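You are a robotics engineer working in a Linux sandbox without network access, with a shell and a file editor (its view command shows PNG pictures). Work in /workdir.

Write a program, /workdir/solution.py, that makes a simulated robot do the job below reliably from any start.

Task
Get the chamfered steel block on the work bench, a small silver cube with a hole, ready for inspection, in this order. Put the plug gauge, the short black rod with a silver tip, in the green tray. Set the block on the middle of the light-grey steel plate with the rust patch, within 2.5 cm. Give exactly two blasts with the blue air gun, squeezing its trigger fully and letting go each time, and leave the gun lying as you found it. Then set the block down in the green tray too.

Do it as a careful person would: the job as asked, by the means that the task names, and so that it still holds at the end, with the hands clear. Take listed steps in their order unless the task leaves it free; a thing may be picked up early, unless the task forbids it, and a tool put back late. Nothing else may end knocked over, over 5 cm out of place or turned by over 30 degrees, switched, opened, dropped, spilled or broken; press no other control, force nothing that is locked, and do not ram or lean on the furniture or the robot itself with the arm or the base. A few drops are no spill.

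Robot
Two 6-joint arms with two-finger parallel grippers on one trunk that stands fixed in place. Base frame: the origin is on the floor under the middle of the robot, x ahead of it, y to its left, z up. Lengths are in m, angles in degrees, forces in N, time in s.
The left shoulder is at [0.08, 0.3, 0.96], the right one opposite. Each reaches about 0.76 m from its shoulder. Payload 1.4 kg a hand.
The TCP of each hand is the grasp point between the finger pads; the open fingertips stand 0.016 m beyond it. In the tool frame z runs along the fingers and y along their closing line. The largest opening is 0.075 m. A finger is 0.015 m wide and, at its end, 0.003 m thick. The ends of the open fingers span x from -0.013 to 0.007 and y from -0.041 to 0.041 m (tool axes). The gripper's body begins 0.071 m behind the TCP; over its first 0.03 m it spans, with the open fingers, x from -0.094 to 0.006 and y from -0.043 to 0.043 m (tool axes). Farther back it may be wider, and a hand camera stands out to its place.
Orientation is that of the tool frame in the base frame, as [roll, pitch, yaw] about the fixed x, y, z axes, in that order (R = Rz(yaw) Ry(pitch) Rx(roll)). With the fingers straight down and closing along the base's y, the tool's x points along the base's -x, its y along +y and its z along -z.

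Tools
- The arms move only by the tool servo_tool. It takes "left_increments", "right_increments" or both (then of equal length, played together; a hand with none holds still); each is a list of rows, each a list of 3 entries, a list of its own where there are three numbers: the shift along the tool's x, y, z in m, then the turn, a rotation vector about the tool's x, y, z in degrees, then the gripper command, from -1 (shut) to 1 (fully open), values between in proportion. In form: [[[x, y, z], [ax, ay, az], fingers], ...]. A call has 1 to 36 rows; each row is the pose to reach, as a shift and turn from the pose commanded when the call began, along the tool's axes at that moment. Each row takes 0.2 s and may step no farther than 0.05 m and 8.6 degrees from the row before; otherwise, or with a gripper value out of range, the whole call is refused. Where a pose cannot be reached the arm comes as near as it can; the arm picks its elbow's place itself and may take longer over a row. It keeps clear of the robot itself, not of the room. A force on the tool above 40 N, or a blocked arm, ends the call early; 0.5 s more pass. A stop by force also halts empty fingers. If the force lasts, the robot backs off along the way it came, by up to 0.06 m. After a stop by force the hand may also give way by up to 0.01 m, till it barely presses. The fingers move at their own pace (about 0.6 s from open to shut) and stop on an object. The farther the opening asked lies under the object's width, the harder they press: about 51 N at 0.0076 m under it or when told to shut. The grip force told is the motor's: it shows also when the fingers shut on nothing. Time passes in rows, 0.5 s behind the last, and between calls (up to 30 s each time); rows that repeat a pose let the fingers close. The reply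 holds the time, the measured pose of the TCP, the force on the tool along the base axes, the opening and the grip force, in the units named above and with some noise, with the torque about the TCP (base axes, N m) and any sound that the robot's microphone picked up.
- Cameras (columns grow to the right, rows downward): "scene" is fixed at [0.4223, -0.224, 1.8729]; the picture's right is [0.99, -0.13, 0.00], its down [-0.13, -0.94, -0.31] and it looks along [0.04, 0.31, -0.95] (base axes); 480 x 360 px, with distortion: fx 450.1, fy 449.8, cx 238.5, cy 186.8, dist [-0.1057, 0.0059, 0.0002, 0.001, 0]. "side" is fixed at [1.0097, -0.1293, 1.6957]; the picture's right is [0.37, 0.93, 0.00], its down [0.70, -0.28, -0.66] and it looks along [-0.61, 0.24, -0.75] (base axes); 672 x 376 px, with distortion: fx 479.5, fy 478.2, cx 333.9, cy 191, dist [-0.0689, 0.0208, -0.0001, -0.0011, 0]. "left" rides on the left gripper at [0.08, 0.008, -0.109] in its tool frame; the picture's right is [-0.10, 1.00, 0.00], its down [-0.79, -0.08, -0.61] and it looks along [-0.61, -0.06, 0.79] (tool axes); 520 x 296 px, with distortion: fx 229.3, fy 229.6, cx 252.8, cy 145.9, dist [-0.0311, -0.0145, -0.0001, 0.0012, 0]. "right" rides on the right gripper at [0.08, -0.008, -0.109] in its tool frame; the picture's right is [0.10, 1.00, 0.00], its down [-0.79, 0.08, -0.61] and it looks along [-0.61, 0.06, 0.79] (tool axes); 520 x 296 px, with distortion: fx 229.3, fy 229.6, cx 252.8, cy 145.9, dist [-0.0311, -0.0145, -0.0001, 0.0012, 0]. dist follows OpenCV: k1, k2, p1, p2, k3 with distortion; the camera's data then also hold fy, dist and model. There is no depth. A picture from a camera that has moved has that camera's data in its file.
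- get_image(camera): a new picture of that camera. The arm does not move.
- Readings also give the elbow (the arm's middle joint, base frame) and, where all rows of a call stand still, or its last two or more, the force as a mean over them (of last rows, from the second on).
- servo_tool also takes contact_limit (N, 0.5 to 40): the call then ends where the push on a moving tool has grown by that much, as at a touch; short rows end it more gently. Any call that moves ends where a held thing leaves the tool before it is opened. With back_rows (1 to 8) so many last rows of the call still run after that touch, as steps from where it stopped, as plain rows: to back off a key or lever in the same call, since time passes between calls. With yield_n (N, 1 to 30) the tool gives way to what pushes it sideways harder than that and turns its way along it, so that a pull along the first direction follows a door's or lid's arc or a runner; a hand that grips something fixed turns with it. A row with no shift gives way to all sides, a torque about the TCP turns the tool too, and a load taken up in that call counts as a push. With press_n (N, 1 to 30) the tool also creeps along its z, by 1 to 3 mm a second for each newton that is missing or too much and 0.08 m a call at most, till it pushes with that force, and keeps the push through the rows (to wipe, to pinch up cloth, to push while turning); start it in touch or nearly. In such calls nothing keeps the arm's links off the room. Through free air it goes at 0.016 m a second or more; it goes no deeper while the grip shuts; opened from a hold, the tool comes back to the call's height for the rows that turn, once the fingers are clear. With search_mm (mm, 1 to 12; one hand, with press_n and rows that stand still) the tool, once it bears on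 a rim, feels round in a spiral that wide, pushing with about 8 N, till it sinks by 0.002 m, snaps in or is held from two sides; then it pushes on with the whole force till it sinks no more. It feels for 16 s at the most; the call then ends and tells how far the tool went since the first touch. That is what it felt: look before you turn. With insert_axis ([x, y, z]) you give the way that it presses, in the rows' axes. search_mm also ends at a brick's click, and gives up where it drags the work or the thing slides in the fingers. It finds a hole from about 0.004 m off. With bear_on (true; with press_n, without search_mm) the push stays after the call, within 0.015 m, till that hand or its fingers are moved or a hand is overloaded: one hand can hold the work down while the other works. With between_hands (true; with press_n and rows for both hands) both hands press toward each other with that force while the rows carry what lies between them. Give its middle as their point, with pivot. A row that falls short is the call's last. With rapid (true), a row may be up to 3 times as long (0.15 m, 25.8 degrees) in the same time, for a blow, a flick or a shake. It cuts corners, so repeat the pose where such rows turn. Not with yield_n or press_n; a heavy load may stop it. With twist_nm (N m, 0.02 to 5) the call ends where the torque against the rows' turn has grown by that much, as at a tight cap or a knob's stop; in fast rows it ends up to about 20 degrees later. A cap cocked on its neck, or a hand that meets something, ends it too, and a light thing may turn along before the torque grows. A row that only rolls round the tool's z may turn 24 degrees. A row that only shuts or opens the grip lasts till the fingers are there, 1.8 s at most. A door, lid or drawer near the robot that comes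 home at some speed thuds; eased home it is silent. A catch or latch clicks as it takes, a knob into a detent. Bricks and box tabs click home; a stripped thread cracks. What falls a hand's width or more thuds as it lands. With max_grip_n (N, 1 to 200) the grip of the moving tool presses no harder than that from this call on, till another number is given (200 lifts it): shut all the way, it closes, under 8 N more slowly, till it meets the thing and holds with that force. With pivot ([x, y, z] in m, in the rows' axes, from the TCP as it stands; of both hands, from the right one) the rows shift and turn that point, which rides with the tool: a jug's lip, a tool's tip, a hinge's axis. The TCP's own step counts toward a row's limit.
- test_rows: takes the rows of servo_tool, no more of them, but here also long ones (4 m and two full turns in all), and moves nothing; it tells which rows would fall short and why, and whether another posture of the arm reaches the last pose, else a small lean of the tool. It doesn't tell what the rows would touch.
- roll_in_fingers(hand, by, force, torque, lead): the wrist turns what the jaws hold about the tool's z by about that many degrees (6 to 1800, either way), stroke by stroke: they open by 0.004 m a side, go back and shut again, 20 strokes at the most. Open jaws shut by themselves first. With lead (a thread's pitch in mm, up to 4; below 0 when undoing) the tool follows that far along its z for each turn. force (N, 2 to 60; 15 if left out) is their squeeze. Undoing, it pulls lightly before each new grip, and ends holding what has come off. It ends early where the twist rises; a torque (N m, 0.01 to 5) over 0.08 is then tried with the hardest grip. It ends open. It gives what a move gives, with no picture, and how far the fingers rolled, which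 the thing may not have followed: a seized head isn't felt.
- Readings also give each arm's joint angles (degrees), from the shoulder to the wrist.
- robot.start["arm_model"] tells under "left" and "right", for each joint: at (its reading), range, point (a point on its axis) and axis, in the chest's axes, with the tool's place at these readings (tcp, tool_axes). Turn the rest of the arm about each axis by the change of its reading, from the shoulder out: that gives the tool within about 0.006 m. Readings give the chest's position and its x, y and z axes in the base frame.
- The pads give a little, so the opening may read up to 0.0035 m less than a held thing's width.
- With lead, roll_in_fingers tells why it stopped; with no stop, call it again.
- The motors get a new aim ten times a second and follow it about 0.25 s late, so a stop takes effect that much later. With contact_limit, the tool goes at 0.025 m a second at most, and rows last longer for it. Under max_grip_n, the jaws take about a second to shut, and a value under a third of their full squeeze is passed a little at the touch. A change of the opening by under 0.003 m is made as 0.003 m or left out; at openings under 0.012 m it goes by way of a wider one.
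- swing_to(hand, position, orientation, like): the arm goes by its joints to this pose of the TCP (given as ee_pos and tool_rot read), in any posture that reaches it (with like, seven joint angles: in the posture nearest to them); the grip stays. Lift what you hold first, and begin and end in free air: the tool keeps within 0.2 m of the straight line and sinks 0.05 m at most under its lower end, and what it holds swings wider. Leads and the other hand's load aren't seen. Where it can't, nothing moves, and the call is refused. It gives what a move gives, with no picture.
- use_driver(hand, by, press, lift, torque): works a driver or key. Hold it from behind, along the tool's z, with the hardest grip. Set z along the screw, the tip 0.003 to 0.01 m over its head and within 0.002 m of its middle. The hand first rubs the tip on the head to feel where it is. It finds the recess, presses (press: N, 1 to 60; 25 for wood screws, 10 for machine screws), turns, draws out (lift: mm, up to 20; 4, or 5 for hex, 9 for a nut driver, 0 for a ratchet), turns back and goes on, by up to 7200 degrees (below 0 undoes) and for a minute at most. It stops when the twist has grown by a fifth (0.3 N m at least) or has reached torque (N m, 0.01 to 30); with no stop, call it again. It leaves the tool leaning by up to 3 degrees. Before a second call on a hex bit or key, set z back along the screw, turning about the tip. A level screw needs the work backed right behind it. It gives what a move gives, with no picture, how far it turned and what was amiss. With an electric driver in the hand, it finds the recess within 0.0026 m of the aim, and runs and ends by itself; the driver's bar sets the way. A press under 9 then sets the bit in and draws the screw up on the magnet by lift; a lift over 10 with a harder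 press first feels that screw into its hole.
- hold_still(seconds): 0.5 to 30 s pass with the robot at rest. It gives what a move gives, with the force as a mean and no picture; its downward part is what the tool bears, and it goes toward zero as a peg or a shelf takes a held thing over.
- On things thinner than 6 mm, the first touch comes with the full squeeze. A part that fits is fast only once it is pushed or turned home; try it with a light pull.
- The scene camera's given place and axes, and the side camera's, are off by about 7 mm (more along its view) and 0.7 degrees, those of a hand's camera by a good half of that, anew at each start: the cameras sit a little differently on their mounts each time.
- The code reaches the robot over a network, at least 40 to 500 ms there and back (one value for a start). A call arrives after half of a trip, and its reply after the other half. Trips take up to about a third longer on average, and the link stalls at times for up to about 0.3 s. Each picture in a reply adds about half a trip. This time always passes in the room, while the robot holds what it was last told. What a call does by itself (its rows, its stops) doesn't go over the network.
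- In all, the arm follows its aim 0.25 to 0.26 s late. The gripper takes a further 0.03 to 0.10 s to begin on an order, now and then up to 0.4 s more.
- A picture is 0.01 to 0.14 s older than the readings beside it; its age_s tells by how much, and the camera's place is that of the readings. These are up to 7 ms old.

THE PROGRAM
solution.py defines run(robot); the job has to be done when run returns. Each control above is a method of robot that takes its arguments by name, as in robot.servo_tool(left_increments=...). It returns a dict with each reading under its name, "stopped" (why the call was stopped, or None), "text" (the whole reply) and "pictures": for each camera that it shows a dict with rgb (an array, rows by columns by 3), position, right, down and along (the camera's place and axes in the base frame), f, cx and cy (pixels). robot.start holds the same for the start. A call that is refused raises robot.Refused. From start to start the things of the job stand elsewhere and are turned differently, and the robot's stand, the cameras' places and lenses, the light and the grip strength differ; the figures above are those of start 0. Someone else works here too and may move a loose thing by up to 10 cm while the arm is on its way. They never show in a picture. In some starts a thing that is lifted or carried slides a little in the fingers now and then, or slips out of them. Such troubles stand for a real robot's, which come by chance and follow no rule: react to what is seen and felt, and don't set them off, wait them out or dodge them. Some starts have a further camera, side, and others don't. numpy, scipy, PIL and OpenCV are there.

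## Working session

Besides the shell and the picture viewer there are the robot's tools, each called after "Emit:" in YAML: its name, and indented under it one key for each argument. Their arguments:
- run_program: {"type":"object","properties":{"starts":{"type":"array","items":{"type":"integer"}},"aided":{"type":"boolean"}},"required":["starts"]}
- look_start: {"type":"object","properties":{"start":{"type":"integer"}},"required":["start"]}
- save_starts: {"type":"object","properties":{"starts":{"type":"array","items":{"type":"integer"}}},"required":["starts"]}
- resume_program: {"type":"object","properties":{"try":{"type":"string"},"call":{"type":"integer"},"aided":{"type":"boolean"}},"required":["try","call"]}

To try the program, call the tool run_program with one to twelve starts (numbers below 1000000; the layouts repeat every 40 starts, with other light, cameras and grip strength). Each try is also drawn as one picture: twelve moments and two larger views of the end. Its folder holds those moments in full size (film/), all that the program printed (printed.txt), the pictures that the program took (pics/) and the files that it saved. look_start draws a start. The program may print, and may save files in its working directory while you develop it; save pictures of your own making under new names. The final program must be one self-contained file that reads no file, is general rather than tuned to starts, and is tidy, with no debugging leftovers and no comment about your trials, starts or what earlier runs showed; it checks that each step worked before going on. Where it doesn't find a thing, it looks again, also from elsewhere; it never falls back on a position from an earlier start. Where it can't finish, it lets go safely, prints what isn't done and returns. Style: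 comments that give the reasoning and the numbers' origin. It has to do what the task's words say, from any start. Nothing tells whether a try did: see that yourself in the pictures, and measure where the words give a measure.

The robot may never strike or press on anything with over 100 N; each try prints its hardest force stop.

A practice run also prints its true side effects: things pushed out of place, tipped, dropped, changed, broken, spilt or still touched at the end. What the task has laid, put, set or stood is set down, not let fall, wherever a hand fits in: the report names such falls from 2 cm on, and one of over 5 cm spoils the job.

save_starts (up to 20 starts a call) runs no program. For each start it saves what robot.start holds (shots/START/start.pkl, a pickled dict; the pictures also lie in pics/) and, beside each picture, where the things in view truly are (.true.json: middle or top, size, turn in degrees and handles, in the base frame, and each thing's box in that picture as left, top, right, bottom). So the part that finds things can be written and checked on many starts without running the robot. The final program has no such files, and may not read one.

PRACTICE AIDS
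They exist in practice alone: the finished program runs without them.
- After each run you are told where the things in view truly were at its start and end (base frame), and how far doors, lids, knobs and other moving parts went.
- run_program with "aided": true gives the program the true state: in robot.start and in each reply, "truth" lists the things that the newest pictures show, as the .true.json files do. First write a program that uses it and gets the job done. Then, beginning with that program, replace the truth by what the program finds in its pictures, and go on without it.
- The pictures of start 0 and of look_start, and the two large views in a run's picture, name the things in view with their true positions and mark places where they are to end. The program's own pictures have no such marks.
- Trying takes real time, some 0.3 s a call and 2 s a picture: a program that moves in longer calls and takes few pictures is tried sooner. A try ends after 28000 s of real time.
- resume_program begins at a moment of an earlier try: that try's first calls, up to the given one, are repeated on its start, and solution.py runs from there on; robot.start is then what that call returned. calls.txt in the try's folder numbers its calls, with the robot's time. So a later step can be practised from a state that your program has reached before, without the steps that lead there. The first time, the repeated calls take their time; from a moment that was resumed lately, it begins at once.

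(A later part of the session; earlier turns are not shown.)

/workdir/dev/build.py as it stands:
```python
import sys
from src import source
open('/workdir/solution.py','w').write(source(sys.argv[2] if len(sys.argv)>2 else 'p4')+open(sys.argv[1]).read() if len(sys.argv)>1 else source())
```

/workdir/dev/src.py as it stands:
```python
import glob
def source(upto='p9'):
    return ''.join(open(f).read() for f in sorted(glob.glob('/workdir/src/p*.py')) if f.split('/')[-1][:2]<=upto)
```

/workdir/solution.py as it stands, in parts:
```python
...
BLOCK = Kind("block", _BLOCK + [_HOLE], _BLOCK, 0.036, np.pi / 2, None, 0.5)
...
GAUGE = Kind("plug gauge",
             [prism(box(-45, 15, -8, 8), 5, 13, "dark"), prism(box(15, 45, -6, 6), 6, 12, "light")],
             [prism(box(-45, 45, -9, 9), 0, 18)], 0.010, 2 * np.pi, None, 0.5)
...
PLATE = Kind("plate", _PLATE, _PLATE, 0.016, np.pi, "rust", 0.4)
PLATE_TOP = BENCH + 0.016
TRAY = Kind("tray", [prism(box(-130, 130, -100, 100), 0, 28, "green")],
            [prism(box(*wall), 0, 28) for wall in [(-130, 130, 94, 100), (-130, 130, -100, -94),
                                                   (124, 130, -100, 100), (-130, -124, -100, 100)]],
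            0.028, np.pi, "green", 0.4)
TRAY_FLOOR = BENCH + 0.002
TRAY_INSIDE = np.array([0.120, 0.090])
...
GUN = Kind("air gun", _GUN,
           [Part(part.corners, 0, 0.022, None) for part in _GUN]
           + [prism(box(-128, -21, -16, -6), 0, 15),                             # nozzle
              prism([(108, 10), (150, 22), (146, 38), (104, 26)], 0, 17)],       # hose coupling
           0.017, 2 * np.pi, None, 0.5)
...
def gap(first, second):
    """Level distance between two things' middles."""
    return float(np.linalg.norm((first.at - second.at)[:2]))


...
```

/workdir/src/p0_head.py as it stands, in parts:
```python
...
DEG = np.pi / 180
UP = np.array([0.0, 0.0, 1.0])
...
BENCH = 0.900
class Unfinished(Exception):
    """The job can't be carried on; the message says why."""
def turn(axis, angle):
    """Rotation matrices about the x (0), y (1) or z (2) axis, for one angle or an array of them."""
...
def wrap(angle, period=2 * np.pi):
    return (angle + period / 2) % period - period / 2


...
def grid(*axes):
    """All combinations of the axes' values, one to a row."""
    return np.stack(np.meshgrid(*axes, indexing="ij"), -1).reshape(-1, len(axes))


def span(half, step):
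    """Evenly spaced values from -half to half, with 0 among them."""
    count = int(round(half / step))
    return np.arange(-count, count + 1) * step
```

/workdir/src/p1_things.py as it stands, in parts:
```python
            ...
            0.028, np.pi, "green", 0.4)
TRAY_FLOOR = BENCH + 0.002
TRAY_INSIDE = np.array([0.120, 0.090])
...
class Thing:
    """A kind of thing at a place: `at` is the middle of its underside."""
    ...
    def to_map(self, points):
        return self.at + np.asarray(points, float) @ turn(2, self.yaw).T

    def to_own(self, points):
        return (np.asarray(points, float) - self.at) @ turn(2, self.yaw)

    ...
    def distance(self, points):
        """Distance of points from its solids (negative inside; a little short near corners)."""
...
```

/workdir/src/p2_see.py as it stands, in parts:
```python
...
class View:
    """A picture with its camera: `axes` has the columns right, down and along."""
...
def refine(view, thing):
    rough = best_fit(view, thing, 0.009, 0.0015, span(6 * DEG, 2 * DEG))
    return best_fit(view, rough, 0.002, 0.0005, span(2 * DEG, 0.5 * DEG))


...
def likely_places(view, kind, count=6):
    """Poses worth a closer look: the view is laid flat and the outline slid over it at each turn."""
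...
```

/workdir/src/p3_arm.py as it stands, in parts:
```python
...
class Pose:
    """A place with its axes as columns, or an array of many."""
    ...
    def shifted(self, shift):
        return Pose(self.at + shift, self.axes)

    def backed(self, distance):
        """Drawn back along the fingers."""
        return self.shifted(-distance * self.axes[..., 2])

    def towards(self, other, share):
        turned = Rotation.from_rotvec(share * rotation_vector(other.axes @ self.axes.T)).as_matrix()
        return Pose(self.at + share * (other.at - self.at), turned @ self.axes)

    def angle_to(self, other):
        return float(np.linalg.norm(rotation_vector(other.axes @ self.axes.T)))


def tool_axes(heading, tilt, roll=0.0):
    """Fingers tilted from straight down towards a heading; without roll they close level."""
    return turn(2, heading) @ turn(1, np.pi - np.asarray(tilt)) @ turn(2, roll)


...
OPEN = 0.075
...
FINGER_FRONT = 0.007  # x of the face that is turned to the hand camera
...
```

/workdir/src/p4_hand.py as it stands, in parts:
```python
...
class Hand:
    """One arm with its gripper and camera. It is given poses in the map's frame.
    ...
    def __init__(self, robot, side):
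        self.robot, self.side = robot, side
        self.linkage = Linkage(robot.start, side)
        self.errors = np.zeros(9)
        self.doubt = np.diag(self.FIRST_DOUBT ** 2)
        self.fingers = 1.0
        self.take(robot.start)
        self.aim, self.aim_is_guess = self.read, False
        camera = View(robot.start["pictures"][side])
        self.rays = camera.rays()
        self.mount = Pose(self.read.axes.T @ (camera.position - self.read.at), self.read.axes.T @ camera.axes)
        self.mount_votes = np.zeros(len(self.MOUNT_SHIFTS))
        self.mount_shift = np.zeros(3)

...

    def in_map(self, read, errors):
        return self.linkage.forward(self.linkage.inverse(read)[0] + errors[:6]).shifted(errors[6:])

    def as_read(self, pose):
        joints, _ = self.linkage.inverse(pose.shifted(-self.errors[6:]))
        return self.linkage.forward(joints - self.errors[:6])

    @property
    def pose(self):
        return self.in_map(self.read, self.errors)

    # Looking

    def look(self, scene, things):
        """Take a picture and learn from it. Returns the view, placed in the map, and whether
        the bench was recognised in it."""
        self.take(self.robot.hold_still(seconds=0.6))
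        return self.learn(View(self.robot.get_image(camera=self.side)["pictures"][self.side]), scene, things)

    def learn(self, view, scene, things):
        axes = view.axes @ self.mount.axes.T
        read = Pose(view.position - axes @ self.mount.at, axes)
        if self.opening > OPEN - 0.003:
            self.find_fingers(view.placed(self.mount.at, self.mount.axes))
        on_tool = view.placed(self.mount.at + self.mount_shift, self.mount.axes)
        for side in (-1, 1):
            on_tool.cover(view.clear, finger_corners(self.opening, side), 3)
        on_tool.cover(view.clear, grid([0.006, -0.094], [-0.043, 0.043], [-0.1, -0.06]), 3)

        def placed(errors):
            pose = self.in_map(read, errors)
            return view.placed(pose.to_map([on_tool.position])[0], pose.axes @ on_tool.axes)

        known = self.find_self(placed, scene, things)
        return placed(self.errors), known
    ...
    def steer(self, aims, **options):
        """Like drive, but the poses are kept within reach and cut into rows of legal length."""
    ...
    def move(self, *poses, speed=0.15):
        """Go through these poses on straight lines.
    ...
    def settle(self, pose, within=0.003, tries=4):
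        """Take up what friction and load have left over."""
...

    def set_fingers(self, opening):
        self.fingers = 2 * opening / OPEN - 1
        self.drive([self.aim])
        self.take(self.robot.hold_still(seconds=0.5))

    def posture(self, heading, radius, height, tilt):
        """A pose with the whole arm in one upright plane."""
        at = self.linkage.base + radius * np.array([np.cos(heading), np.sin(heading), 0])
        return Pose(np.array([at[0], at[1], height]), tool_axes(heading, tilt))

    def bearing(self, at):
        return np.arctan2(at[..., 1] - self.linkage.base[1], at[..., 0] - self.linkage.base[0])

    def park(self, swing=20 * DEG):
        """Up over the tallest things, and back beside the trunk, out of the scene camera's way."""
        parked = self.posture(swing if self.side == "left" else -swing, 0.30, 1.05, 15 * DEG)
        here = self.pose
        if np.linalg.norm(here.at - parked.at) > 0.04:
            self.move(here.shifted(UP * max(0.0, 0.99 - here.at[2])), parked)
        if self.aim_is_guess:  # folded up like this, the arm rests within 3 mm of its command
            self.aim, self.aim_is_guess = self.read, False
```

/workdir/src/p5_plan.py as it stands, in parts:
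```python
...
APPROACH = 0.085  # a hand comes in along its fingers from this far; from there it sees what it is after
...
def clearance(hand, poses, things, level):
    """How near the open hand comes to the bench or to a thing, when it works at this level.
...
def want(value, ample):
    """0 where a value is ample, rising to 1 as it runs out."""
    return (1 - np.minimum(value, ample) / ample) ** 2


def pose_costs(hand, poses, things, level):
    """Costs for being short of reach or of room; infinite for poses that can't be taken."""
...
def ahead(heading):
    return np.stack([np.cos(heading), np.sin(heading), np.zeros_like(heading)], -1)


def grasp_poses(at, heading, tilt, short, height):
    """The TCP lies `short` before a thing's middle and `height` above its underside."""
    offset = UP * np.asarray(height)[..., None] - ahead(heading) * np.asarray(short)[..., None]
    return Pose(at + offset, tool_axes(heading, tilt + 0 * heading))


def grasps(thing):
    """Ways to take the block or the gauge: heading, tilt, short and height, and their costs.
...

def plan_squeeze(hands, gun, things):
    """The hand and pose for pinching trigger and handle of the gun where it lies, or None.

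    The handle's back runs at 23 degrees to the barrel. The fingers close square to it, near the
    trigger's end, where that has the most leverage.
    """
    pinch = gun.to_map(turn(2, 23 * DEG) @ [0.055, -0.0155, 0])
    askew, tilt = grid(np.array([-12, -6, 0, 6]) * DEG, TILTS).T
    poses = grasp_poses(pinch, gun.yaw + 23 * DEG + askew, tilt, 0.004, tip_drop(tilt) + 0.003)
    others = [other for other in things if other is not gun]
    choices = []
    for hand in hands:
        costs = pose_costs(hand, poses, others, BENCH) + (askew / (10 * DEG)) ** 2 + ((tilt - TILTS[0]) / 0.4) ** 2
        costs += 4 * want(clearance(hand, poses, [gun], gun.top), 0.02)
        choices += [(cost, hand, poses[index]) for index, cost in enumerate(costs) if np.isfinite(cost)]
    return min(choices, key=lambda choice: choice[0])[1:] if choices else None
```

```bash
cd /workdir; cat > src/p6_job.py <<'E'
# ---------------------------------------------------------------------------------------------
# The job
# ---------------------------------------------------------------------------------------------

class Upset(Exception):
    """A step didn't go as planned. It is begun again after a fresh look."""


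def unhindered(stopped):
    if stopped:
        raise Upset(stopped)


class Job:
    KINDS = (PLATE, TRAY, GUN, BLOCK, GAUGE)  # what lies underneath is found first
    TRAVEL = BENCH + 0.13                     # an empty hand passes over the vice at this height

    def __init__(self, robot):
        self.robot = robot
        self.hands = [Hand(robot, side) for side in ("left", "right")]
        self.scene = None
        self.things = {}
        self.blasts = 0

    def all_but(self, kind=None):
        return [thing for thing in self.things.values() if thing.kind is not kind]

    # Finding things

    def level_at(self, at):
        """Height of the surface on which a thing at this place rests."""
        for kind, half, level in [(PLATE, [0.07, 0.05], PLATE_TOP), (TRAY, TRAY_INSIDE, TRAY_FLOOR)]:
            if kind in self.things and (abs(self.things[kind].to_own(at)[:2]) < half).all():
                return level
        return BENCH

    def find(self, view, kind):
        """Look for a thing where it was last, and then everywhere."""
        last = self.things.get(kind)
        fits = [refine(view, last)] if last else []
        if not fits or fits[0].score < max(kind.least, last.score - 0.08):
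            for guess in likely_places(view, kind):
                if kind in (BLOCK, GAUGE):  # it may lie higher, which is nearer along the line of sight
                    sight = view.position - guess.at
                    guess.at = guess.at + sight * (self.level_at(guess.at) - BENCH) / sight[2]
                fits.append(refine(view, guess))
        best = max(fits, key=lambda fit: fit.score)
        if best.score >= kind.least:
            self.things[kind] = best
        return best.score >= kind.least

    def survey(self):
        """Draw the hands back and find all things in a new picture."""
        for swing in (20 * DEG, 50 * DEG):
            for hand in self.hands:
                hand.park(swing)
            self.scene = View(self.robot.get_image(camera="scene")["pictures"]["scene"])
            missing = [kind for kind in self.KINDS if not self.find(self.scene, kind)]
            if not missing:
                return
        raise Unfinished(f"the {missing[0].name} is nowhere to be seen")

    def calibrate(self, hand):
        """From here the hand camera sees a wide stretch of bench."""
        for swing in np.array([0, 15, -15, 30, -30]) * DEG:
            hand.move(hand.posture(hand.bearing(self.things[PLATE].at) + swing, 0.5, BENCH + 0.14, 35 * DEG))
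            if hand.look(self.scene, self.all_but())[1]:
                return hand.park()
        raise Unfinished(f"the {hand.side} hand doesn't recognise the bench")

    def confirm(self, hand, thing):
        """Check from close by that a thing is still where the hand is heading."""
        view, _ = hand.look(self.scene, self.all_but())
        fit = best_fit(view, thing, 0.014, 0.001, span(8 * DEG, 2 * DEG))
        self.fit = fit

    # Steps

    def come_to(self, hand, pose, thing):
        hover = pose.backed(APPROACH)
        unhindered(hand.move(hover.shifted(UP * max(self.TRAVEL - hover.at[2], 0.02))))
        for back in (APPROACH, 0.035):
            unhindered(hand.move(pose.backed(back), speed=0.1))
            self.confirm(hand, thing)
        unhindered(hand.move(pose.backed(0.012), speed=0.05) or hand.settle(pose, within=0.002))

    def withdraw(self, hand):
        """Open, and leave the way the hand came."""
        hand.set_fingers(OPEN)
        away = hand.pose.backed(0.04).shifted(0.02 * UP)
        hand.move(away, speed=0.08)
        hand.move(away, speed=0.08)

    def carry(self, plan, thing):
        hand = plan.hand
        self.come_to(hand, plan.grasp, thing)
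        hand.set_fingers(0)
        width = 2 * thing.kind.solids[0].corners[:, 1].max()
        if abs(hand.opening - width) > 0.007:
            raise Upset(f"the fingers didn't close on the {thing.kind.name}")
        taken = hand.pose
        # The fingers have drawn the thing into their middle.
        offset = taken.axes.T @ (thing.at - taken.at) * [1, 0, 1]
        axes = turn(2, plan.swing) @ taken.axes
        placed = Pose(plan.spot - axes @ offset, axes)
        held = Thing(thing.kind, plan.spot, np.arctan2(axes[1, 2], axes[0, 2]) + wrap(thing.yaw - np.arctan2(taken.axes[1, 2], taken.axes[0, 2]) + np.pi / 2, 2 * np.pi) // np.pi * np.pi)
        start, end = carrying_poses(hand, held, taken, placed, self.all_but(thing.kind))
        unhindered(hand.settle(start, within=0.004))
        count = int(np.linalg.norm(end.at - start.at) / 0.04) + 1
        for piece in range(1, count + 1):
            unhindered(hand.move(start.towards(end, piece / count), speed=0.08))
        unhindered(hand.settle(end))
        unhindered(hand.move(placed.shifted(0.006 * UP), speed=0.05))
        unhindered(hand.bear_down(placed, 0.014))
        self.things[thing.kind] = held

    def drag(self, hand, pose, way):
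        """Draw the block nearer with one fingertip on its top."""
        self.come_to(hand, pose.shifted(0.012 * UP), self.things[BLOCK])
        unhindered(hand.bear_down(pose, 0.045))
        pressed = hand.pose
        count = int(np.linalg.norm(way) / 0.012) + 1
        for piece in range(1, count + 1):
            unhindered(hand.move(pressed.shifted(way * piece / count), speed=0.03))
            if hand.pose.at[2] < pressed.at[2] - 0.005:
                break
        hand.relax()

    def put(self, kind, target):
        for _ in range(8):
            if self.rests(kind, target):
                return
            plan = plan_transfer(self.hands, self.things[kind], self.things[target], self.all_but(),
                                 self.block_spot() if kind is GAUGE else None)
            pull = None if plan or kind is GAUGE else plan_drag(self.hands, self.things[BLOCK], self.all_but(BLOCK))
            if not plan and not pull:
                raise Unfinished(f"no hand can take the {kind.name} to the {target.name}")
            try:
                if plan:
                    self.carry(plan, self.things[kind])
                else:
                    self.drag(*pull)
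            except Upset as upset:
                print(f"Looking again: {upset}")
            self.withdraw(plan.hand if plan else pull[0])
            self.survey()
        if not self.rests(kind, target):
            raise Unfinished(f"the {kind.name} won't stay on the {target.name}")

    def block_spot(self):
        """Where in the tray the block will best be set down."""
        hand = min(self.hands, key=lambda hand: np.linalg.norm(hand.linkage.base - self.things[TRAY].at))
        at = self.things[PLATE].to_map([0, 0, PLATE.height])
        plan = plan_transfer(self.hands, Thing(BLOCK, at, hand.bearing(at)), self.things[TRAY], self.all_but(GAUGE))
        return plan.spot if plan else None

    def rests(self, kind, target):
        thing, under = self.things[kind], self.things[target]
        if target is PLATE:
            return gap(thing, under) < 0.017
        return (abs(under.to_own(thing.to_map(kind.solids[0].vertices))[:, :2]) < TRAY_INSIDE + 0.005).all()

    def blow(self):
        for _ in range(4):
            plan = plan_squeeze(self.hands, self.things[GUN], self.all_but())
            if not plan:
                raise Unfinished("no hand can get at the air gun's trigger")
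            hand, pose = plan
            try:
                self.come_to(hand, pose, self.things[GUN])
                while self.blasts < 2:
                    hand.set_fingers(0)
                    hand.set_fingers(OPEN)
                    self.blasts += 1
            except Upset as upset:
                print(f"Looking again: {upset}")
            self.withdraw(hand)
            self.survey()
            if self.blasts == 2:
                return
        raise Unfinished("the air gun's trigger can't be squeezed")

    def do(self):
        self.survey()
        for hand in self.hands:
            self.calibrate(hand)
        self.put(GAUGE, TRAY)
        self.put(BLOCK, PLATE)
        self.blow()
        self.put(BLOCK, TRAY)


def run(robot):
    job = Job(robot)
    try:
        job.do()
    except Unfinished as why:
        print("Not done:", why)
E
python3 - <<'E'
p='/workdir/src/p4_hand.py'; s=open(p).read()
s=s.replace('''    def set_fingers(self, opening):''','''    @property
    def sag(self):
        """How far the hand hangs under its command; negative where it rests on something."""
        return self.aim.at[2] - self.read.at[2]

    def bear_down(self, pose, depth):
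        """Sink towards a pose and past it, until the command lies `depth` under the resting hand."""
        for _ in range(14):
            before = self.pose.at[2]
            step = np.clip(self.sag + depth, 0.005, 0.012)
            stopped = self.move(pose.shifted(UP * (before - step - pose.at[2])), speed=0.04)
            if stopped or (self.sag < -depth and before - self.pose.at[2] < step / 2):
                return stopped
        return "nothing was felt under the hand"

    def relax(self):
        """Take the push off whatever the hand rests on."""
        self.steer([self.aim.towards(self.read, share) for share in (0.3, 0.6, 0.9)])

    def set_fingers(self, opening):''')
s=s.replace("self.move(here.shifted(UP * max(0.0, 0.99 - here.at[2])), parked)","self.move(here.shifted(UP * max(0.0, 1.01 - here.at[2])), parked)")
open(p,'w').write(s)
p='/workdir/src/p5_plan.py'; s=open(p).read()
s=s.replace('''def plan_squeeze(''','''def carrying_poses(hand, thing, taken, placed, things):
    """The ends of the lowest level path that clears everything; `thing` lies at the path's end.

    The lower a thing is carried, the less far it falls if it slips.
    """
    bottom = thing.to_map(thing.kind.solids[0].vertices * [1, 1, 0])
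    bottom = (np.vstack([bottom, (bottom + np.roll(bottom, 1, 0)) / 2]) - placed.at) @ placed.axes
    for height in max(taken.at[2], placed.at[2]) + np.arange(0.016, 0.08, 0.003):
        start, end = (pose.shifted(UP * (height - pose.at[2])) for pose in (taken, placed))
        path = [start.towards(end, share) for share in np.linspace(0, 1, 50)]
        path = Pose(np.array([pose.at for pose in path]), np.array([pose.axes for pose in path]))
        room = min(other.distance(path.to_map(bottom)).min() for other in things)
        if min(room, clearance(hand, path, things, BENCH).min()) > 0.015:
            break
    return start, end


def plan_drag(hands, block, things):
    """For a block too far off to be gripped: a hand, its pose, and the way to draw it; or None.

    Rolled on its side, with its camera out of the way, a hand can lie flatter and so reach farther.
    The tip of its lower finger then presses on the middle of the block's top.
    """
    hand = min(hands, key=lambda other: np.linalg.norm(other.linkage.base - block.at))
    side, swing, tilt = grid([-1, 1], span(16 * DEG, 8 * DEG), np.arange(60, 81, 2) * DEG).T
    axes = tool_axes(hand.bearing(block.at) + swing, tilt, -side * 70 * DEG)
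    tips = np.column_stack([FINGER_FRONT + 0 * side, side * (OPEN / 2 + 0.002), 0.015 + 0 * side])
    poses = Pose(block.at + UP * BLOCK.height - np.einsum("nij,nj->ni", axes, tips), axes)
    pose_cost = pose_costs(hand, poses, things, BENCH) + ((tilt - 60 * DEG) / (14 * DEG)) ** 2 + swing ** 2
    best = poses[pose_cost.argmin()]
    choices = []
    for heading, length in grid(hand.bearing(block.at) + span(60 * DEG, 15 * DEG), [0.03, 0.05]):
        way = -length * ahead(heading)
        path = np.linspace(0.3, 1, 6)[:, None] * way
        room = min(thing.distance(block.to_map(BLOCK.solids[0].vertices) + path[:, None]).min() for thing in things)
        room = min(room, clearance(hand, best.shifted(way), things, BENCH))
        if room > 0.004 and np.isfinite(pose_cost.min()):
            end = Thing(BLOCK, block.at + way, block.yaw)
            ways, costs = grasps(end)
            grasp_cost = (costs + pose_costs(hand, grasp_poses(end.at, *ways.T), things, BENCH)).min()
            still_far = 10 + 100 * np.linalg.norm(end.at - hand.linkage.base)
            choices.append((min(grasp_cost, still_far) + 4 * want(room, 0.02), way))
    return (hand, best, min(choices, key=lambda choice: choice[0])[1]) if choices else None


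def plan_squeeze(''')
open(p,'w').write(s)
E
cat > dev/log.py <<'E'


# ---- dev logging
np.set_printoptions(suppress=True,linewidth=200)
_log=open('log.txt','w')
def L(*a): print(*a,file=_log,flush=True)
def _st(h):
    p=h.pose
    return f"{h.side[0]} t{h.reply['t']:.1f} at {(p.at*1000).round(1)} tilt {np.arccos(-p.axes[2,2])/DEG:.1f} lead {((h.aim.at-h.read.at)*1000).round(0)} op {h.opening*1000:.1f} {h.reply.get('stopped') or ''}{' OUT' if 'out of reach' in h.reply.get('text','') else ''}"
def _wrap(cls,name,post):
    f=getattr(cls,name)
    def g(self,*a,**k):
        try: r=f(self,*a,**k)
        except (Upset,Unfinished) as e:
            L('!!',name,e); raise
        post(self,r,*a,**k); return r
    setattr(cls,name,g)
def _txt(h):
    t=h.reply['text']; m=re.findall(r'[^\n]*(?:sound|hear|hiss|thud|click)[^\n]*',t)
    return ' '.join(m)[:200]
_wrap(Hand,'move',lambda h,r,*p,**k:L('  move',_st(h),'err',((h.pose.at-p[-1].at)*1000).round(1),f'{h.pose.angle_to(p[-1])/DEG:.1f}'))
_wrap(Hand,'drive',lambda h,r,*p,**k:_txt(h) and L('  SOUND',_txt(h)))
_wrap(Hand,'set_fingers',lambda h,r,o:L(' fingers',o,_st(h),h.reply[h.side+'_grip_force'],_txt(h)))
_wrap(Hand,'bear_down',lambda h,r,p,d:L(' down',_st(h),'dz %.1f'%((h.pose.at[2]-p.at[2])*1000)))
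_look=Hand.look
def _l(h,*a,**k):
    b=h.pose; h.count=0; r=_look(h,*a,**k); L(' look',r[1],h.count,((h.pose.at-b.at)*1000).round(1),h.mount_shift*1000); return r
Hand.look=_l
def _th(t): return f"{t.kind.name} {(t.at*1000).round(0)} {t.yaw/DEG:.0f} s{t.score:.2f}"
_wrap(Job,'survey',lambda j,r:L('SURVEY',' | '.join(_th(t) for t in j.things.values())))
_bf=best_fit
def best_fit(view,thing,reach,*a):
    f=_bf(view,thing,reach,*a)
    if reach>.01: L(' fit',thing.kind.name,((f.at-thing.at)*1000).round(1),f'{(f.yaw-thing.yaw)/DEG:.0f} s{f.score:.2f}')
    return f
_pt=plan_transfer
def plan_transfer(hands,thing,target,*a):
    p=_pt(hands,thing,target,*a)
    L('PLAN',thing.kind.name,target.kind.name,p and f"{p.hand.side} cost {p.cost:.1f} tilt {np.arccos(-p.grasp.axes[2,2])/DEG:.0f} grasp {((p.grasp.at-thing.at)*1000).round(0)} spot {(target.to_own(p.spot)*1000).round(0)} swing {wrap(p.swing)/DEG:.0f}")
    return p
_pd=plan_drag
def plan_drag(*a):
    p=_pd(*a); L('DRAG',p and f"{p[0].side} tilt {np.arccos(-p[1].axes[2,2])/DEG:.0f} xz {p[1].axes[:,0].round(2)} way {(p[2]*1000).round(0)}"); return p
E
cd dev; python3 build.py log.py p9; cd ..; python3 -c "import solution"; rm -f log.txt
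```

```text
(no output)
```

Emit:
run_program:
  starts: [0]

```text
start 0: the program ran to its end; ended at 201 s after 130 calls; force stops 0; side effects: none; picture: runs/011_start0/film.png
truly, at the start (base frame, m): plug gauge middle [0.51, 0.0, 0.925], turned 180.0 degrees; green tray middle [0.56, 0.175, 0.914], turned -180.0 degrees; chamfered steel block middle [0.614, -0.118, 0.918], turned -118.0 degrees; steel plate middle [0.51, 0.0, 0.908], turned -90.0 degrees; blue air gun trigger middle [0.536, -0.18, 0.91], turned to -0.0 degrees (shut 0.0, open 14.0); green tray top [0.56, 0.175, 0.902], turned 179.0 degrees; air blow gun middle [0.503, -0.195, 0.911], turned -4.0 degrees; scrap tin middle [0.49, 0.48, 0.93], turned -180.0 degrees; steel slug middle [0.49, 0.499, 0.908], turned -180.0 degrees; wire brush middle [0.58, 0.66, 0.92], turned -100.0 degrees; vice jaw middle [0.738, 0.36, 0.943], slid to 0.0 (shut -0.03, open 0.052)
truly, at the end (base frame, m): plug gauge middle [0.592, 0.192, 0.912], turned 168.0 degrees; green tray middle [0.56, 0.175, 0.914], turned 180.0 degrees; chamfered steel block middle [0.502, 0.143, 0.922], turned -110.0 degrees; steel plate middle [0.51, 0.0, 0.908], turned -90.0 degrees; blue air gun trigger middle [0.545, -0.188, 0.91], turned to -0.0 degrees (shut 0.0, open 14.0); green tray top [0.56, 0.175, 0.902], turned 179.0 degrees; scrap tin middle [0.49, 0.48, 0.93], turned -180.0 degrees; steel slug middle [0.49, 0.499, 0.908], turned -180.0 degrees; air blow gun middle [0.51, -0.195, 0.911], turned -17.0 degrees; wire brush middle [0.58, 0.66, 0.92], turned -100.0 degrees; vice jaw middle [0.738, 0.36, 0.943], slid to 0.0 (shut -0.03, open 0.052)
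truly, parts that move: blue air gun trigger turns from 0 (shut) to 14 (open) degrees: -0 at the start, -0 to 14 on the way, -0 at the end; vice jaw slides from -30 (shut) to 52 (open) mm: 0 at the start, 0 to 0 on the way, 0 at the end; vice crank turns from 0 (shut) to 360 (open) degrees: 0 at the start, 0 to 0 on the way, 0 at the end
```

```bash
cd /workdir; ls runs/011_start0; cat runs/011_start0/log.txt | cut -c1-210
```

```text
calls.txt
film
film.png
log.txt
pics
printed.txt
solution.py
  move l t2.5 at [ 338.8  402.2 1049.9] tilt 14.6 lead [3. 0. 0.] op 75.0  err [-2.9 -0.4 -0.1] 0.5
  move r t5.3 at [ 338.2 -402.3 1048.9] tilt 14.7 lead [ 4. -0.  1.] op 75.0  err [-3.5  0.3 -1.1] 0.5
SURVEY plate [498.  -0. 900.] 0 s0.89 | tray [548. 175. 900.] -0 s0.85 | air gun [ 490. -198.  900.] 354 s0.77 | block [ 604. -120.  900.] 62 s0.86 | plug gauge [498.  -1. 916.] -0 s0.91
  move l t23.8 at [ 471.    22.3 1042.4] tilt 34.6 lead [ 4. -5. -2.] op 75.0  err [-1.2  5.   2.4] 0.7
 look True 167 [-22.3  -4.3  14. ] [-3. -2.  5.]
  move l t29.6 at [ 345.7  396.8 1049.7] tilt 15.8 lead [-0.  1. -2.] op 75.0  err [ 4.  -5.8 -0.3] 1.0
  move r t33.1 at [ 475.4  -20.5 1044.1] tilt 35.7 lead [ 0.  3. -3.] op 75.0  err [ 3.2 -3.2  4.1] 1.1
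 look True 153 [-15.8  -9.6  -1.1] [ 6. -2. -4.]
  move r t39.0 at [ 343.6 -397.  1046.9] tilt 15.0 lead [-2. -3. -0.] op 75.0  err [ 1.9  5.6 -3.1] 0.7
PLAN block tray left cost 0.0 tilt 35 grasp [-3.  2. 26.] spot [-60. -30.   2.] swing 15
PLAN plug gauge tray left cost 0.0 tilt 35 grasp [-17.   0.  18.] spot [30. 15.  2.] swing -11
  move l t43.8 at [ 431.5    1.5 1033.2] tilt 34.9 lead [ 1. -1. -5.] op 75.0  err [-1.   2.2  3.2] 0.4
  move l t44.9 at [434.8  -1.5 991.9] tilt 34.1 lead [-1. -0.  6.] op 75.0  err [  2.3  -0.8 -11.8] 1.1
 look True 188 [-4.  -1.3 -4.1] [-3. -2.  5.]
 fit plug gauge [-2.  1.  0.] 0 s0.75
  move l t48.5 at [458.8  -0.4 976.3] tilt 36.3 lead [ 1. -1. -7.] op 75.0  err [-2.3  0.5 13.5] 1.4
 look True 226 [-1.2 -1.4 -1.4] [-3. -2.  4.]
 fit plug gauge [0. 1. 0.] 0 s0.75
  move l t52.4 at [473.7  -1.  943.5] tilt 35.1 lead [ 2. -1. -6.] op 75.0  err [-0.6  0.  -0.5] 0.1
  move l t53.5 at [480.1  -1.5 935.6] tilt 35.1 lead [ 3. -0. -7.] op 75.0  err [-1.1 -0.4  1.5] 0.2
 fingers 0 l t56.0 at [480.7  -1.2 935.6] tilt 35.2 lead [ 2. -0. -7.] op 17.0  50.9 
  move l t57.4 at [478.8   1.5 952.1] tilt 33.9 lead [ 4. -3.  4.] op 17.0  err [ -1.9   2.7 -11.5] 1.6
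  move l t58.5 at [481.5  -3.1 963.6] tilt 34.8 lead [ 4. -1.  4.] op 17.0  err [ 0.8 -2.   0. ] 0.6
  move l t59.8 at [494.8  30.2 954.8] tilt 35.0 lead [ 3. -0. 13.] op 17.0  err [ 0.8 -1.1 -8.8] 0.5
  move l t61.2 at [507.2  63.8 962.7] tilt 34.8 lead [ 3. -0. 13.] op 17.0  err [-0.1 -0.1 -0.9] 0.4
  move l t62.6 at [519.5  96.7 963.8] tilt 34.8 lead [ 4. -1. 13.] op 17.0  err [-1.1  0.3  0.2] 0.7
  move l t63.9 at [533.5 128.6 963. ] tilt 35.1 lead [ 5. -1. 14.] op 17.0  err [-0.4 -0.2 -0.6] 0.3
  move l t65.3 at [546.7 161.8 965.4] tilt 35.3 lead [ 5. -1. 12.] op 17.0  err [-0.5  0.5  1.8] 0.6
  move l t66.7 at [561.9 194.3 974.2] tilt 36.6 lead [ 4. -1.  2.] op 17.0  err [ 1.4  0.5 10.6] 1.5
  move l t67.8 at [561.  192.8 965.8] tilt 35.4 lead [ 3. -0. -0.] op 17.0  err [ 0.6 -1.1  2.2] 0.4
  move l t69.3 at [559.5 193.1 925.9] tilt 35.0 lead [4. 0. 1.] op 17.0  err [-0.9 -0.7 -1.7] 0.4
  move l t70.4 at [563.4 193.3 922.1] tilt 36.1 lead [ 1.  1. -7.] op 17.0  err [ 2.9 -0.6  8.2] 0.9
  move l t71.3 at [563.3 193.3 921.8] tilt 36.4 lead [ -2.   2. -13.] op 17.0  err [ 2.8 -0.5  6.9] 1.2
  move l t72.2 at [563.3 193.3 921.8] tilt 36.5 lead [ -5.   2. -18.] op 17.0  err [ 2.8 -0.5  5. ] 1.3
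 down l t72.2 at [563.3 193.3 921.8] tilt 36.5 lead [ -5.   2. -18.] op 17.0  dz 0.2
 fingers 0.075 l t74.8 at [562.3 185.9 921.9] tilt 36.6 lead [ -5.   9. -18.] op 74.7  0.1 
  move l t76.3 at [534.9 198.7 945.1] tilt 33.0 lead [ 1.  2. 10.] op 75.0  err [ -4.2   7.  -28.9] 3.7
  move l t77.4 at [539.6 195.  973.4] tilt 36.3 lead [ 0. -1. 10.] op 75.0  err [ 0.5  3.4 -0.6] 0.7
  move l t80.5 at [ 343.9  400.4 1054.8] tilt 15.4 lead [-2.  1.  6.] op 75.0  err [ 2.2 -2.2  4.8] 0.4
SURVEY plate [498.  -0. 900.] 0 s0.89 | tray [548. 175. 900.] -0 s0.85 | air gun [ 489. -198.  900.] 354 s0.77 | block [ 604. -120.  900.] 62 s0.86 | plug gauge [581. 194. 902.] -13 s0.87
PLAN block plate right cost 0.4 tilt 44 grasp [-2. -4. 26.] spot [ 0.  0. 16.] swing -8
  move r t85.0 at [ 573.4 -181.6 1030.6] tilt 43.4 lead [-1.  3. -1.] op 75.0  err [-0.5 -6.   0.6] 0.9
  move r t86.3 at [ 574.5 -176.3  979.1] tilt 43.3 lead [-2.  4.  7.] op 75.0  err [ 0.6 -0.6 -8.1] 0.8
 look True 179 [ 0.9 -7.4 -1.7] [ 6. -2. -4.]
 fit block [-2. -4.  0.] -2 s0.72
  move r t90.0 at [ 588.5 -142.7  962.9] tilt 45.1 lead [ 0.  1. -4.] op 75.0  err [-1.7  2.3 11.7] 1.3
 look True 182 [ 1.1 -0.4 -0.1] [ 6. -2. -4.]
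 fit block [-3. -5.  0.] 0 s0.66
  move r t94.1 at [ 597.  -130.5  935.8] tilt 44.2 lead [ 1.  1. -5.] op 75.0  err [-0.7  0.4  1.2] 0.3
  move r t95.2 at [ 599.5 -124.5  925.5] tilt 43.9 lead [ 3.  2. -4.] op 75.0  err [-2.1 -1.  -0.5] 0.2
  move r t96.1 at [ 605.4 -122.5  926.3] tilt 44.1 lead [-1.  1. -5.] op 75.0  err [3.8 1.  0.3] 0.5
  move r t97.0 at [ 602.9 -123.3  919.3] tilt 43.8 lead [-2.  1.  2.] op 75.0  err [ 1.3  0.2 -6.7] 0.3
  move r t97.9 at [ 599.8 -124.3  919.5] tilt 43.2 lead [-1.  2.  9.] op 75.0  err [-1.8 -0.8 -6.5] 1.0
 fingers 0 r t100.7 at [ 597.  -125.3  919.7] tilt 42.7 lead [2. 3. 8.] op 41.8  50.8 
  move r t102.2 at [ 589.3 -128.4  940.6] tilt 40.7 lead [10.  6. 20.] op 41.8  err [ -7.7  -3.1 -11.1] 2.6
  move r t103.5 at [ 597.9 -126.2  942.3] tilt 41.7 lead [ 9.  6. 29.] op 41.8  err [ 0.9 -0.9 -9.4] 1.3
  move r t104.4 at [ 597.5 -125.3  944.4] tilt 42.0 lead [ 8.  6. 36.] op 41.8  err [ 0.5  0.  -7.3] 1.0
  move r t105.6 at [ 596.6 -125.2  949.2] tilt 42.2 lead [ 8.  6. 39.] op 41.8  err [-0.4  0.2 -2.5] 0.6
  move r t106.9 at [568.8 -96.  952.9] tilt 42.8 lead [11.  7. 38.] op 41.8  err [-2.2 -0.4  1.3] 0.6
  move r t108.2 at [544.2 -66.8 952.3] tilt 42.1 lead [11.  7. 37.] op 41.8  err [-0.9 -0.8  0.6] 0.8
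  move r t109.6 at [519.3 -36.2 951. ] tilt 42.5 lead [11.  7. 38.] op 41.8  err [ 0.2 -0.  -0.7] 0.7
  move r t110.9 at [493.6  -7.1 952.7] tilt 42.1 lead [11.  8. 37.] op 41.8  err [ 0.4 -0.7  1. ] 1.0
  move r t112.0 at [493.1  -6.5 941.9] tilt 42.8 lead [11.  8. 37.] op 41.8  err [-0.1 -0.   0.2] 0.4
  move r t113.2 at [495.7  -5.8 938.6] tilt 43.8 lead [ 9.  8. 28.] op 41.8  err [2.5 0.7 8.7] 1.2
  move r t114.3 at [496.5  -4.8 937.9] tilt 44.5 lead [ 6.  6. 16.] op 41.8  err [ 3.3  1.7 11.2] 1.9
  move r t115.6 at [496.2  -3.4 938. ] tilt 44.9 lead [3. 3. 4.] op 41.8  err [ 3.   3.1 12.2] 2.3
  move r t116.7 at [495.7  -2.8 936.9] tilt 44.6 lead [ 0. -1. -7.] op 41.8  err [ 2.5  3.7 10.9] 2.0
  move r t117.8 at [495.8  -3.3 936.1] tilt 44.0 lead [ -2.  -4. -13.] op 41.8  err [2.6 3.2 6.1] 1.4
  move r t118.7 at [495.8  -3.4 935.6] tilt 43.5 lead [ -5.  -7. -18.] op 41.8  err [2.6 3.  4.5] 0.9
 down r t118.7 at [495.8  -3.4 935.6] tilt 43.5 lead [ -5.  -7. -18.] op 41.8  dz -0.1
 fingers 0.075 r t121.0 at [495.3  -3.  935.7] tilt 43.5 lead [ -4.  -7. -18.] op 74.7  0.0 
  move r t122.5 at [476.1 -29.1 962.8] tilt 40.7 lead [-1. -4.  4.] op 75.0  err [ -3.7  -3.3 -21.9] 2.9
  move r t123.7 at [478.4 -28.7 978.4] tilt 42.1 lead [ 1. -1. 11.] op 75.0  err [-1.4 -3.  -6.3] 1.5
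  move r t127.7 at [ 342.1 -401.5 1062.3] tilt 16.9 lead [ 0. -2. -2.] op 75.0  err [ 0.4  1.1 12.3] 2.0
SURVEY plate [498.  -0. 900.] 0 s0.89 | tray [548. 176. 900.] -0 s0.85 | air gun [ 490. -198.  900.] 354 s0.77 | block [499.   2. 916.] 55 s0.82 | plug gauge [581. 194. 902.] -13 s0.87
  move r t130.6 at [ 500.8 -213.3 1030.3] tilt 29.5 lead [ 2.  1. -2.] op 75.0  err [-1.4 -3.4  0.3] 1.3
  move r t131.7 at [ 504.5 -209.9  986.7] tilt 29.1 lead [-1.  1.  5.] op 75.0  err [ 2.4 -0.1 -7.2] 0.9
 look True 251 [-5.2  2.7  1.1] [ 6. -2. -3.]
 fit air gun [ 2. -1.  0.] 2 s0.71
  move r t135.5 at [ 525.3 -202.4  961.7] tilt 31.1 lead [ 0.  1. -6.] op 75.0  err [-0.7  0.1 11. ] 1.1
 look True 281 [-0.   0.4  0.1] [ 6. -2. -3.]
 fit air gun [ 2. -1.  0.] 2 s0.71
  move r t139.4 at [ 536.3 -199.5  928.8] tilt 30.3 lead [ 1.  2. -4.] op 75.0  err [-0.8 -0.4 -1.9] 0.4
  move r t140.6 at [ 541.4 -198.2  921.5] tilt 29.7 lead [ 3.  2. -5.] op 75.0  err [-1.4 -0.8  1.1] 0.4
  SOUND heard: click
 fingers 0 r t143.6 at [ 549.1 -199.2  923.2] tilt 31.1 lead [-5.  3. -7.] op 38.1  51.0 
 fingers 0.075 r t145.9 at [ 547.9 -198.9  923. ] tilt 30.8 lead [-4.  3. -7.] op 75.0  0.1 
  SOUND heard: click
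 fingers 0 r t148.7 at [ 551.1 -202.8  923. ] tilt 31.1 lead [-7.  7. -7.] op 37.5  51.3 
 fingers 0.075 r t151.0 at [ 548.2 -200.4  922.2] tilt 30.6 lead [-4.  5. -6.] op 74.7  0.1 
 fingers 0.075 r t153.1 at [ 548.1 -200.4  922.1] tilt 30.6 lead [-4.  5. -6.] op 74.7  0.3 
  move r t154.7 at [ 523.8 -204.1  962.9] tilt 28.6 lead [0. 3. 8.] op 74.7  err [ -4.8   1.8 -13.6] 2.0
  move r t155.7 at [ 528.2 -205.   976. ] tilt 30.2 lead [1. 2. 8.] op 74.7  err [-0.3  0.9 -0.6] 0.6
  move r t158.8 at [ 345.2 -398.7 1058. ] tilt 15.9 lead [-3. -2.  0.] op 74.7  err [3.5 3.9 8. ] 1.0
SURVEY plate [498.  -0. 900.] 0 s0.89 | tray [548. 176. 900.] -0 s0.84 | air gun [ 496. -202.  900.] 346 s0.71 | block [499.   2. 916.] 55 s0.82 | plug gauge [581. 194. 902.] -13 s0.87
PLAN block tray left cost 0.0 tilt 35 grasp [-3.  2. 26.] spot [-60. -30.   2.] swing 15
  move l t163.1 at [ 451.4   36.8 1039.9] tilt 35.4 lead [ 2. -3. -3.] op 75.0  err [-4.5  3.8  8.3] 0.6
  move l t164.2 at [ 458.8   32.  1014.9] tilt 35.8 lead [-1. -2. -6.] op 75.0  err [ 2.9 -0.9  3.3] 0.9
 look True 166 [3.5 3.3 1.5] [-3. -2.  4.]
 fit block [0. 0. 0.] 0 s0.81
  move l t167.7 at [477.4  18.6 967.8] tilt 34.4 lead [ 1. -4. -3.] op 75.0  err [-1.9  2.2 -2.8] 0.7
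 look True 128 [-0.3  0.1 -1.8] [-3. -2.  3.]
 fit block [-2.  2.  0.] 0 s0.65
  move l t171.4 at [490.5   8.5 952. ] tilt 35.1 lead [ 1. -3. -3.] op 75.0  err [ 0.4 -0.3  0.1] 0.4
  move l t172.5 at [494.3   4.3 941.5] tilt 34.8 lead [ 3. -3. -3.] op 75.0  err [-1.4 -0.5 -0.5] 0.2
 fingers 0 l t175.5 at [496.8   3.7 941.8] tilt 35.0 lead [ 0. -2. -3.] op 41.8  51.0 
  move l t176.9 at [486.8   9.9 944.6] tilt 30.4 lead [11. -9. 21.] op 41.8  err [-10.    6.2 -25.2] 4.6
  move l t178.2 at [497.5   2.8 961.4] tilt 34.0 lead [10. -8. 29.] op 41.8  err [ 0.7 -0.9 -8.4] 1.0
  move l t179.1 at [497.9   2.1 963.2] tilt 34.4 lead [ 9. -7. 35.] op 41.8  err [ 1.2 -1.6 -6.6] 0.7
  move l t180.2 at [497.4   3.5 970.6] tilt 35.0 lead [ 9. -6. 35.] op 41.8  err [ 0.6 -0.2  0.9] 0.1
  move l t181.6 at [490.8  36.8 973.5] tilt 35.0 lead [12. -4. 31.] op 41.8  err [-3.  -2.8  3.8] 0.5
  move l t183.1 at [491.   75.4 971. ] tilt 35.2 lead [11. -4. 30.] op 41.8  err [ 0.2 -0.1  1.2] 0.2
  move l t184.4 at [487.9 110.8 972.5] tilt 35.4 lead [11. -3. 27.] op 41.8  err [ 0.  -0.6  2.7] 0.4
  move l t185.7 at [484.  147.7 970.5] tilt 34.8 lead [12. -3. 26.] op 41.8  err [-0.8  0.3  0.8] 0.4
  move l t187.2 at [482.6 148.3 937.1] tilt 35.4 lead [14. -4. 23.] op 41.8  err [-2.3  0.9  3.4] 0.4
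  move l t188.4 at [483.1 148.6 930.5] tilt 35.7 lead [16. -5. 18.] op 41.8  err [-1.7  1.2  5.4] 0.7
  move l t189.5 at [486.  146.9 928.9] tilt 36.2 lead [14. -5.  8.] op 41.8  err [ 1.1 -0.5 10.4] 1.2
  move l t190.6 at [490.2 146.  928.9] tilt 37.0 lead [ 9. -3. -4.] op 41.8  err [ 5.4 -1.3 12.1] 2.0
  move l t191.7 at [490.2 146.4 928.8] tilt 36.8 lead [  3.  -2. -13.] op 41.8  err [ 5.4 -1.  10.3] 1.8
  move l t192.6 at [489.7 145.5 928.4] tilt 36.6 lead [ -2.   0. -17.] op 41.8  err [ 4.9 -1.9  4.6] 1.6
 down l t192.6 at [489.7 145.5 928.4] tilt 36.6 lead [ -2.   0. -17.] op 41.8  dz 0.6
 fingers 0.075 l t195.1 at [489.9 144.6 920.4] tilt 35.7 lead [ -2.   1. -10.] op 74.7  0.1 
  move l t196.6 at [466.1 153.3 955.3] tilt 34.3 lead [ 0. -0.  8.] op 74.7  err [ -1.8   0.9 -17.6] 1.4
  move l t197.7 at [466.7 152.2 971.7] tilt 34.9 lead [ 1. -0.  8.] op 74.7  err [-1.2 -0.2 -1.2] 0.8
  move l t200.8 at [ 343.   401.6 1058.7] tilt 16.6 lead [-0.  1.  0.] op 74.7  err [ 1.3 -1.   8.7] 1.7
SURVEY plate [498.  -0. 900.] 0 s0.89 | tray [548. 175. 900.] -0 s0.84 | air gun [ 496. -198.  900.] 341 s0.79 | block [490. 145. 902.] -20 s0.77 | plug gauge [581. 194. 902.] -13 s0.87
```

View /workdir/runs/011_start0/film.png

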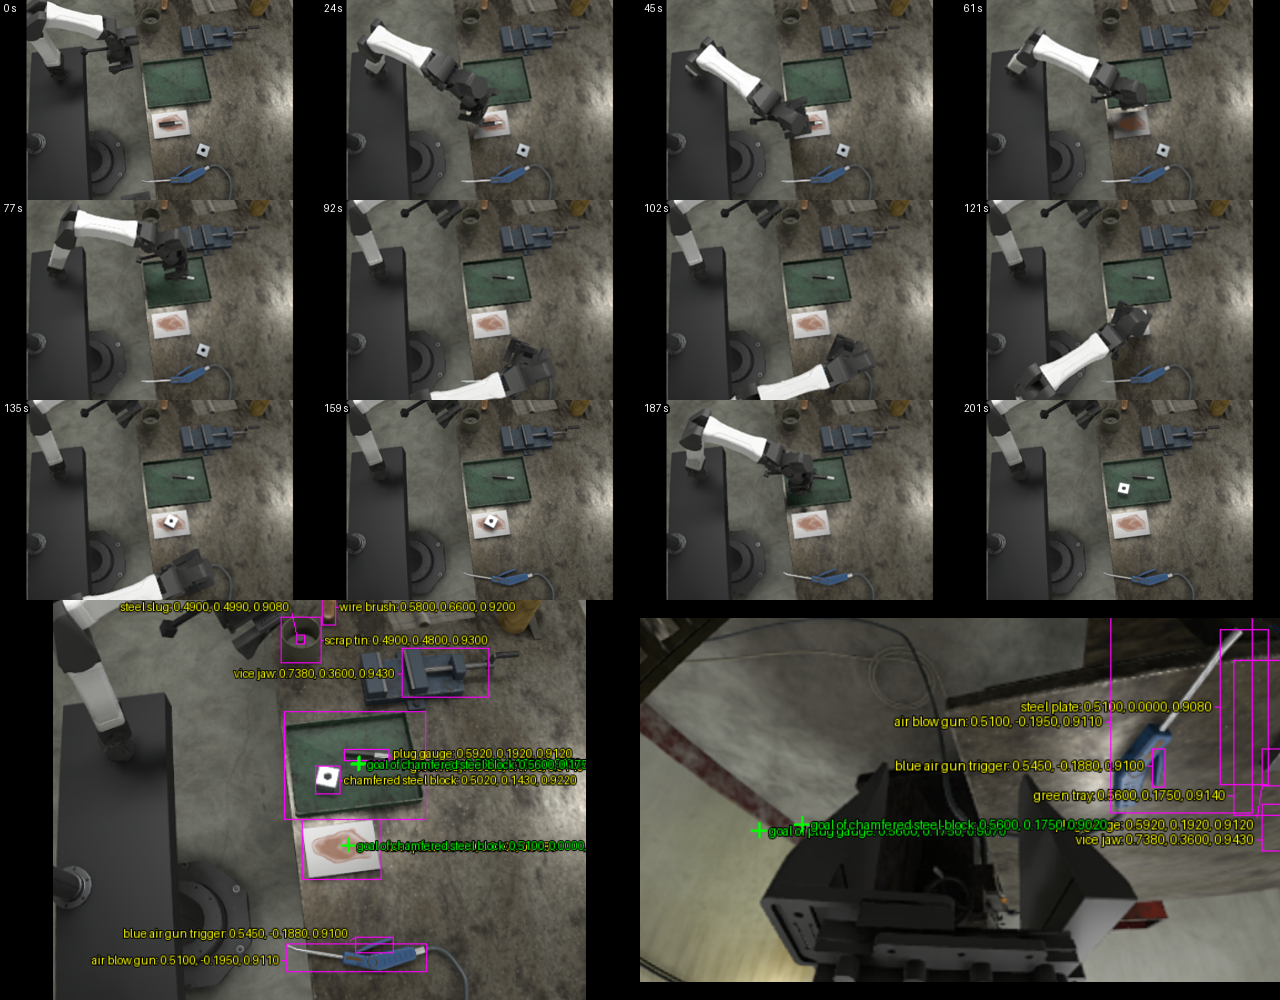

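```bash
cd /workdir; python3 - <<'E'
p='src/p1_things.py'; s=open(p).read()
s=s.replace("TRAY_FLOOR = BENCH + 0.002","TRAY_FLOOR = BENCH + 0.004")
open(p,'w').write(s)
p='src/p2_see.py'; s=open(p).read()
s=s.replace('''    rough = best_fit(view, thing, 0.009, 0.0015, span(6 * DEG, 2 * DEG))
    return best_fit(view, rough, 0.002, 0.0005, span(2 * DEG, 0.5 * DEG))''','''    """Climb to the nearest pose that fits better than all round it."""
    for _ in range(3):
        before, thing = thing, best_fit(view, thing, 0.009, 0.0015, span(6 * DEG, 2 * DEG))
        if gap(before, thing) < 0.006 and abs(before.yaw - thing.yaw) < 3 * DEG:
            break
    return best_fit(view, thing, 0.002, 0.0005, span(2 * DEG, 0.5 * DEG))''')
open(p,'w').write(s)
p='src/p6_job.py'; s=open(p).read()
s=s.replace('''        self.things[thing.kind] = held
''','''        hand.relax()
        self.things[thing.kind] = held
''')
s=s.replace('''        self.fit = fit
''','''        if fit.score < 0.45 or gap(fit, thing) > 0.011:
            raise Upset(f"the {thing.kind.name} isn't where it was")
''')
open(p,'w').write(s)
p='dev/log.py'; s=open(p).read()
s=s.replace('''f'{(f.yaw-thing.yaw)/DEG:.0f} s{f.score:.2f}')''','''f'{(f.yaw-thing.yaw)/DEG:.0f} s{f.score:.2f}','decoy',[round(_bf(view,Thing(thing.kind,thing.at+d,thing.yaw),reach,*a).score,2) for d in ([.05,0,0],[0,.05,0],[0,-.05,0])])''')
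s+='''_ps=plan_squeeze
def plan_squeeze(hands,gun,*a):
    p=_ps(hands,gun,*a); L('GUN',p and f"{p[0].side} tilt {np.arccos(-p[1].axes[2,2])/DEG:.0f} head {wrap(np.arctan2(p[1].axes[1,2],p[1].axes[0,2])-gun.yaw)/DEG:.0f}"); return p
'''
open(p,'w').write(s)
E
cat > dev/rep.py <<'E'
"""short digest of runs: python3 rep.py first [last]"""
import sys,glob,re
a=int(sys.argv[1]); b=int(sys.argv[2]) if len(sys.argv)>2 else 9999
for d in sorted(glob.glob('/workdir/runs/*_start*'),key=lambda d:int(d.split('/')[-1].split('_')[0])):
    n=int(d.split('/')[-1].split('_')[0])
    if not a<=n<=b: continue
    try: Ls=open(d+'/log.txt').read().splitlines()
    except OSError: print(d,'no log'); continue
    o=[]; gun=[]
    for l in Ls:
        l=l.strip()
        if l.startswith('PLAN'):
            m=re.match(r'PLAN (\w+).* (\w+) (left|right) cost (\S+) tilt (\d+)',l)
            o.append(f'[{m[1][0]}>{m[2][0]} {m[3][0]} c{m[4]} t{m[5]}]' if m else '[NONE]')
        elif l.startswith(('DRAG','GUN')): o.append('['+l+']')
        elif l.startswith('!!'): o.append(l[:90])
        elif l.startswith('look False'): o.append('LOOKFAIL')
        elif l.startswith('fit'): o.append(re.search(r's(\d\.\d+)',l)[1])
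        elif l.startswith('fingers 0 '): o.append('op'+re.search(r'op (\S+)',l)[1])
        elif l.startswith('down'): o.append('dz'+l.split('dz ')[1])
        elif l.startswith('SOUND'): o.append('<'+l[13:30]+'>')
        elif l.startswith('SURVEY'):
            m=re.search(r'air gun \[(.*?)\] (\S+)',l); gun.append(m[2])
    print(d.split('/')[-1],' '.join(o),'gunyaw',gun[:1],gun[-1:])
E
cd dev; python3 build.py log.py p9
```

```text
(no output)
```

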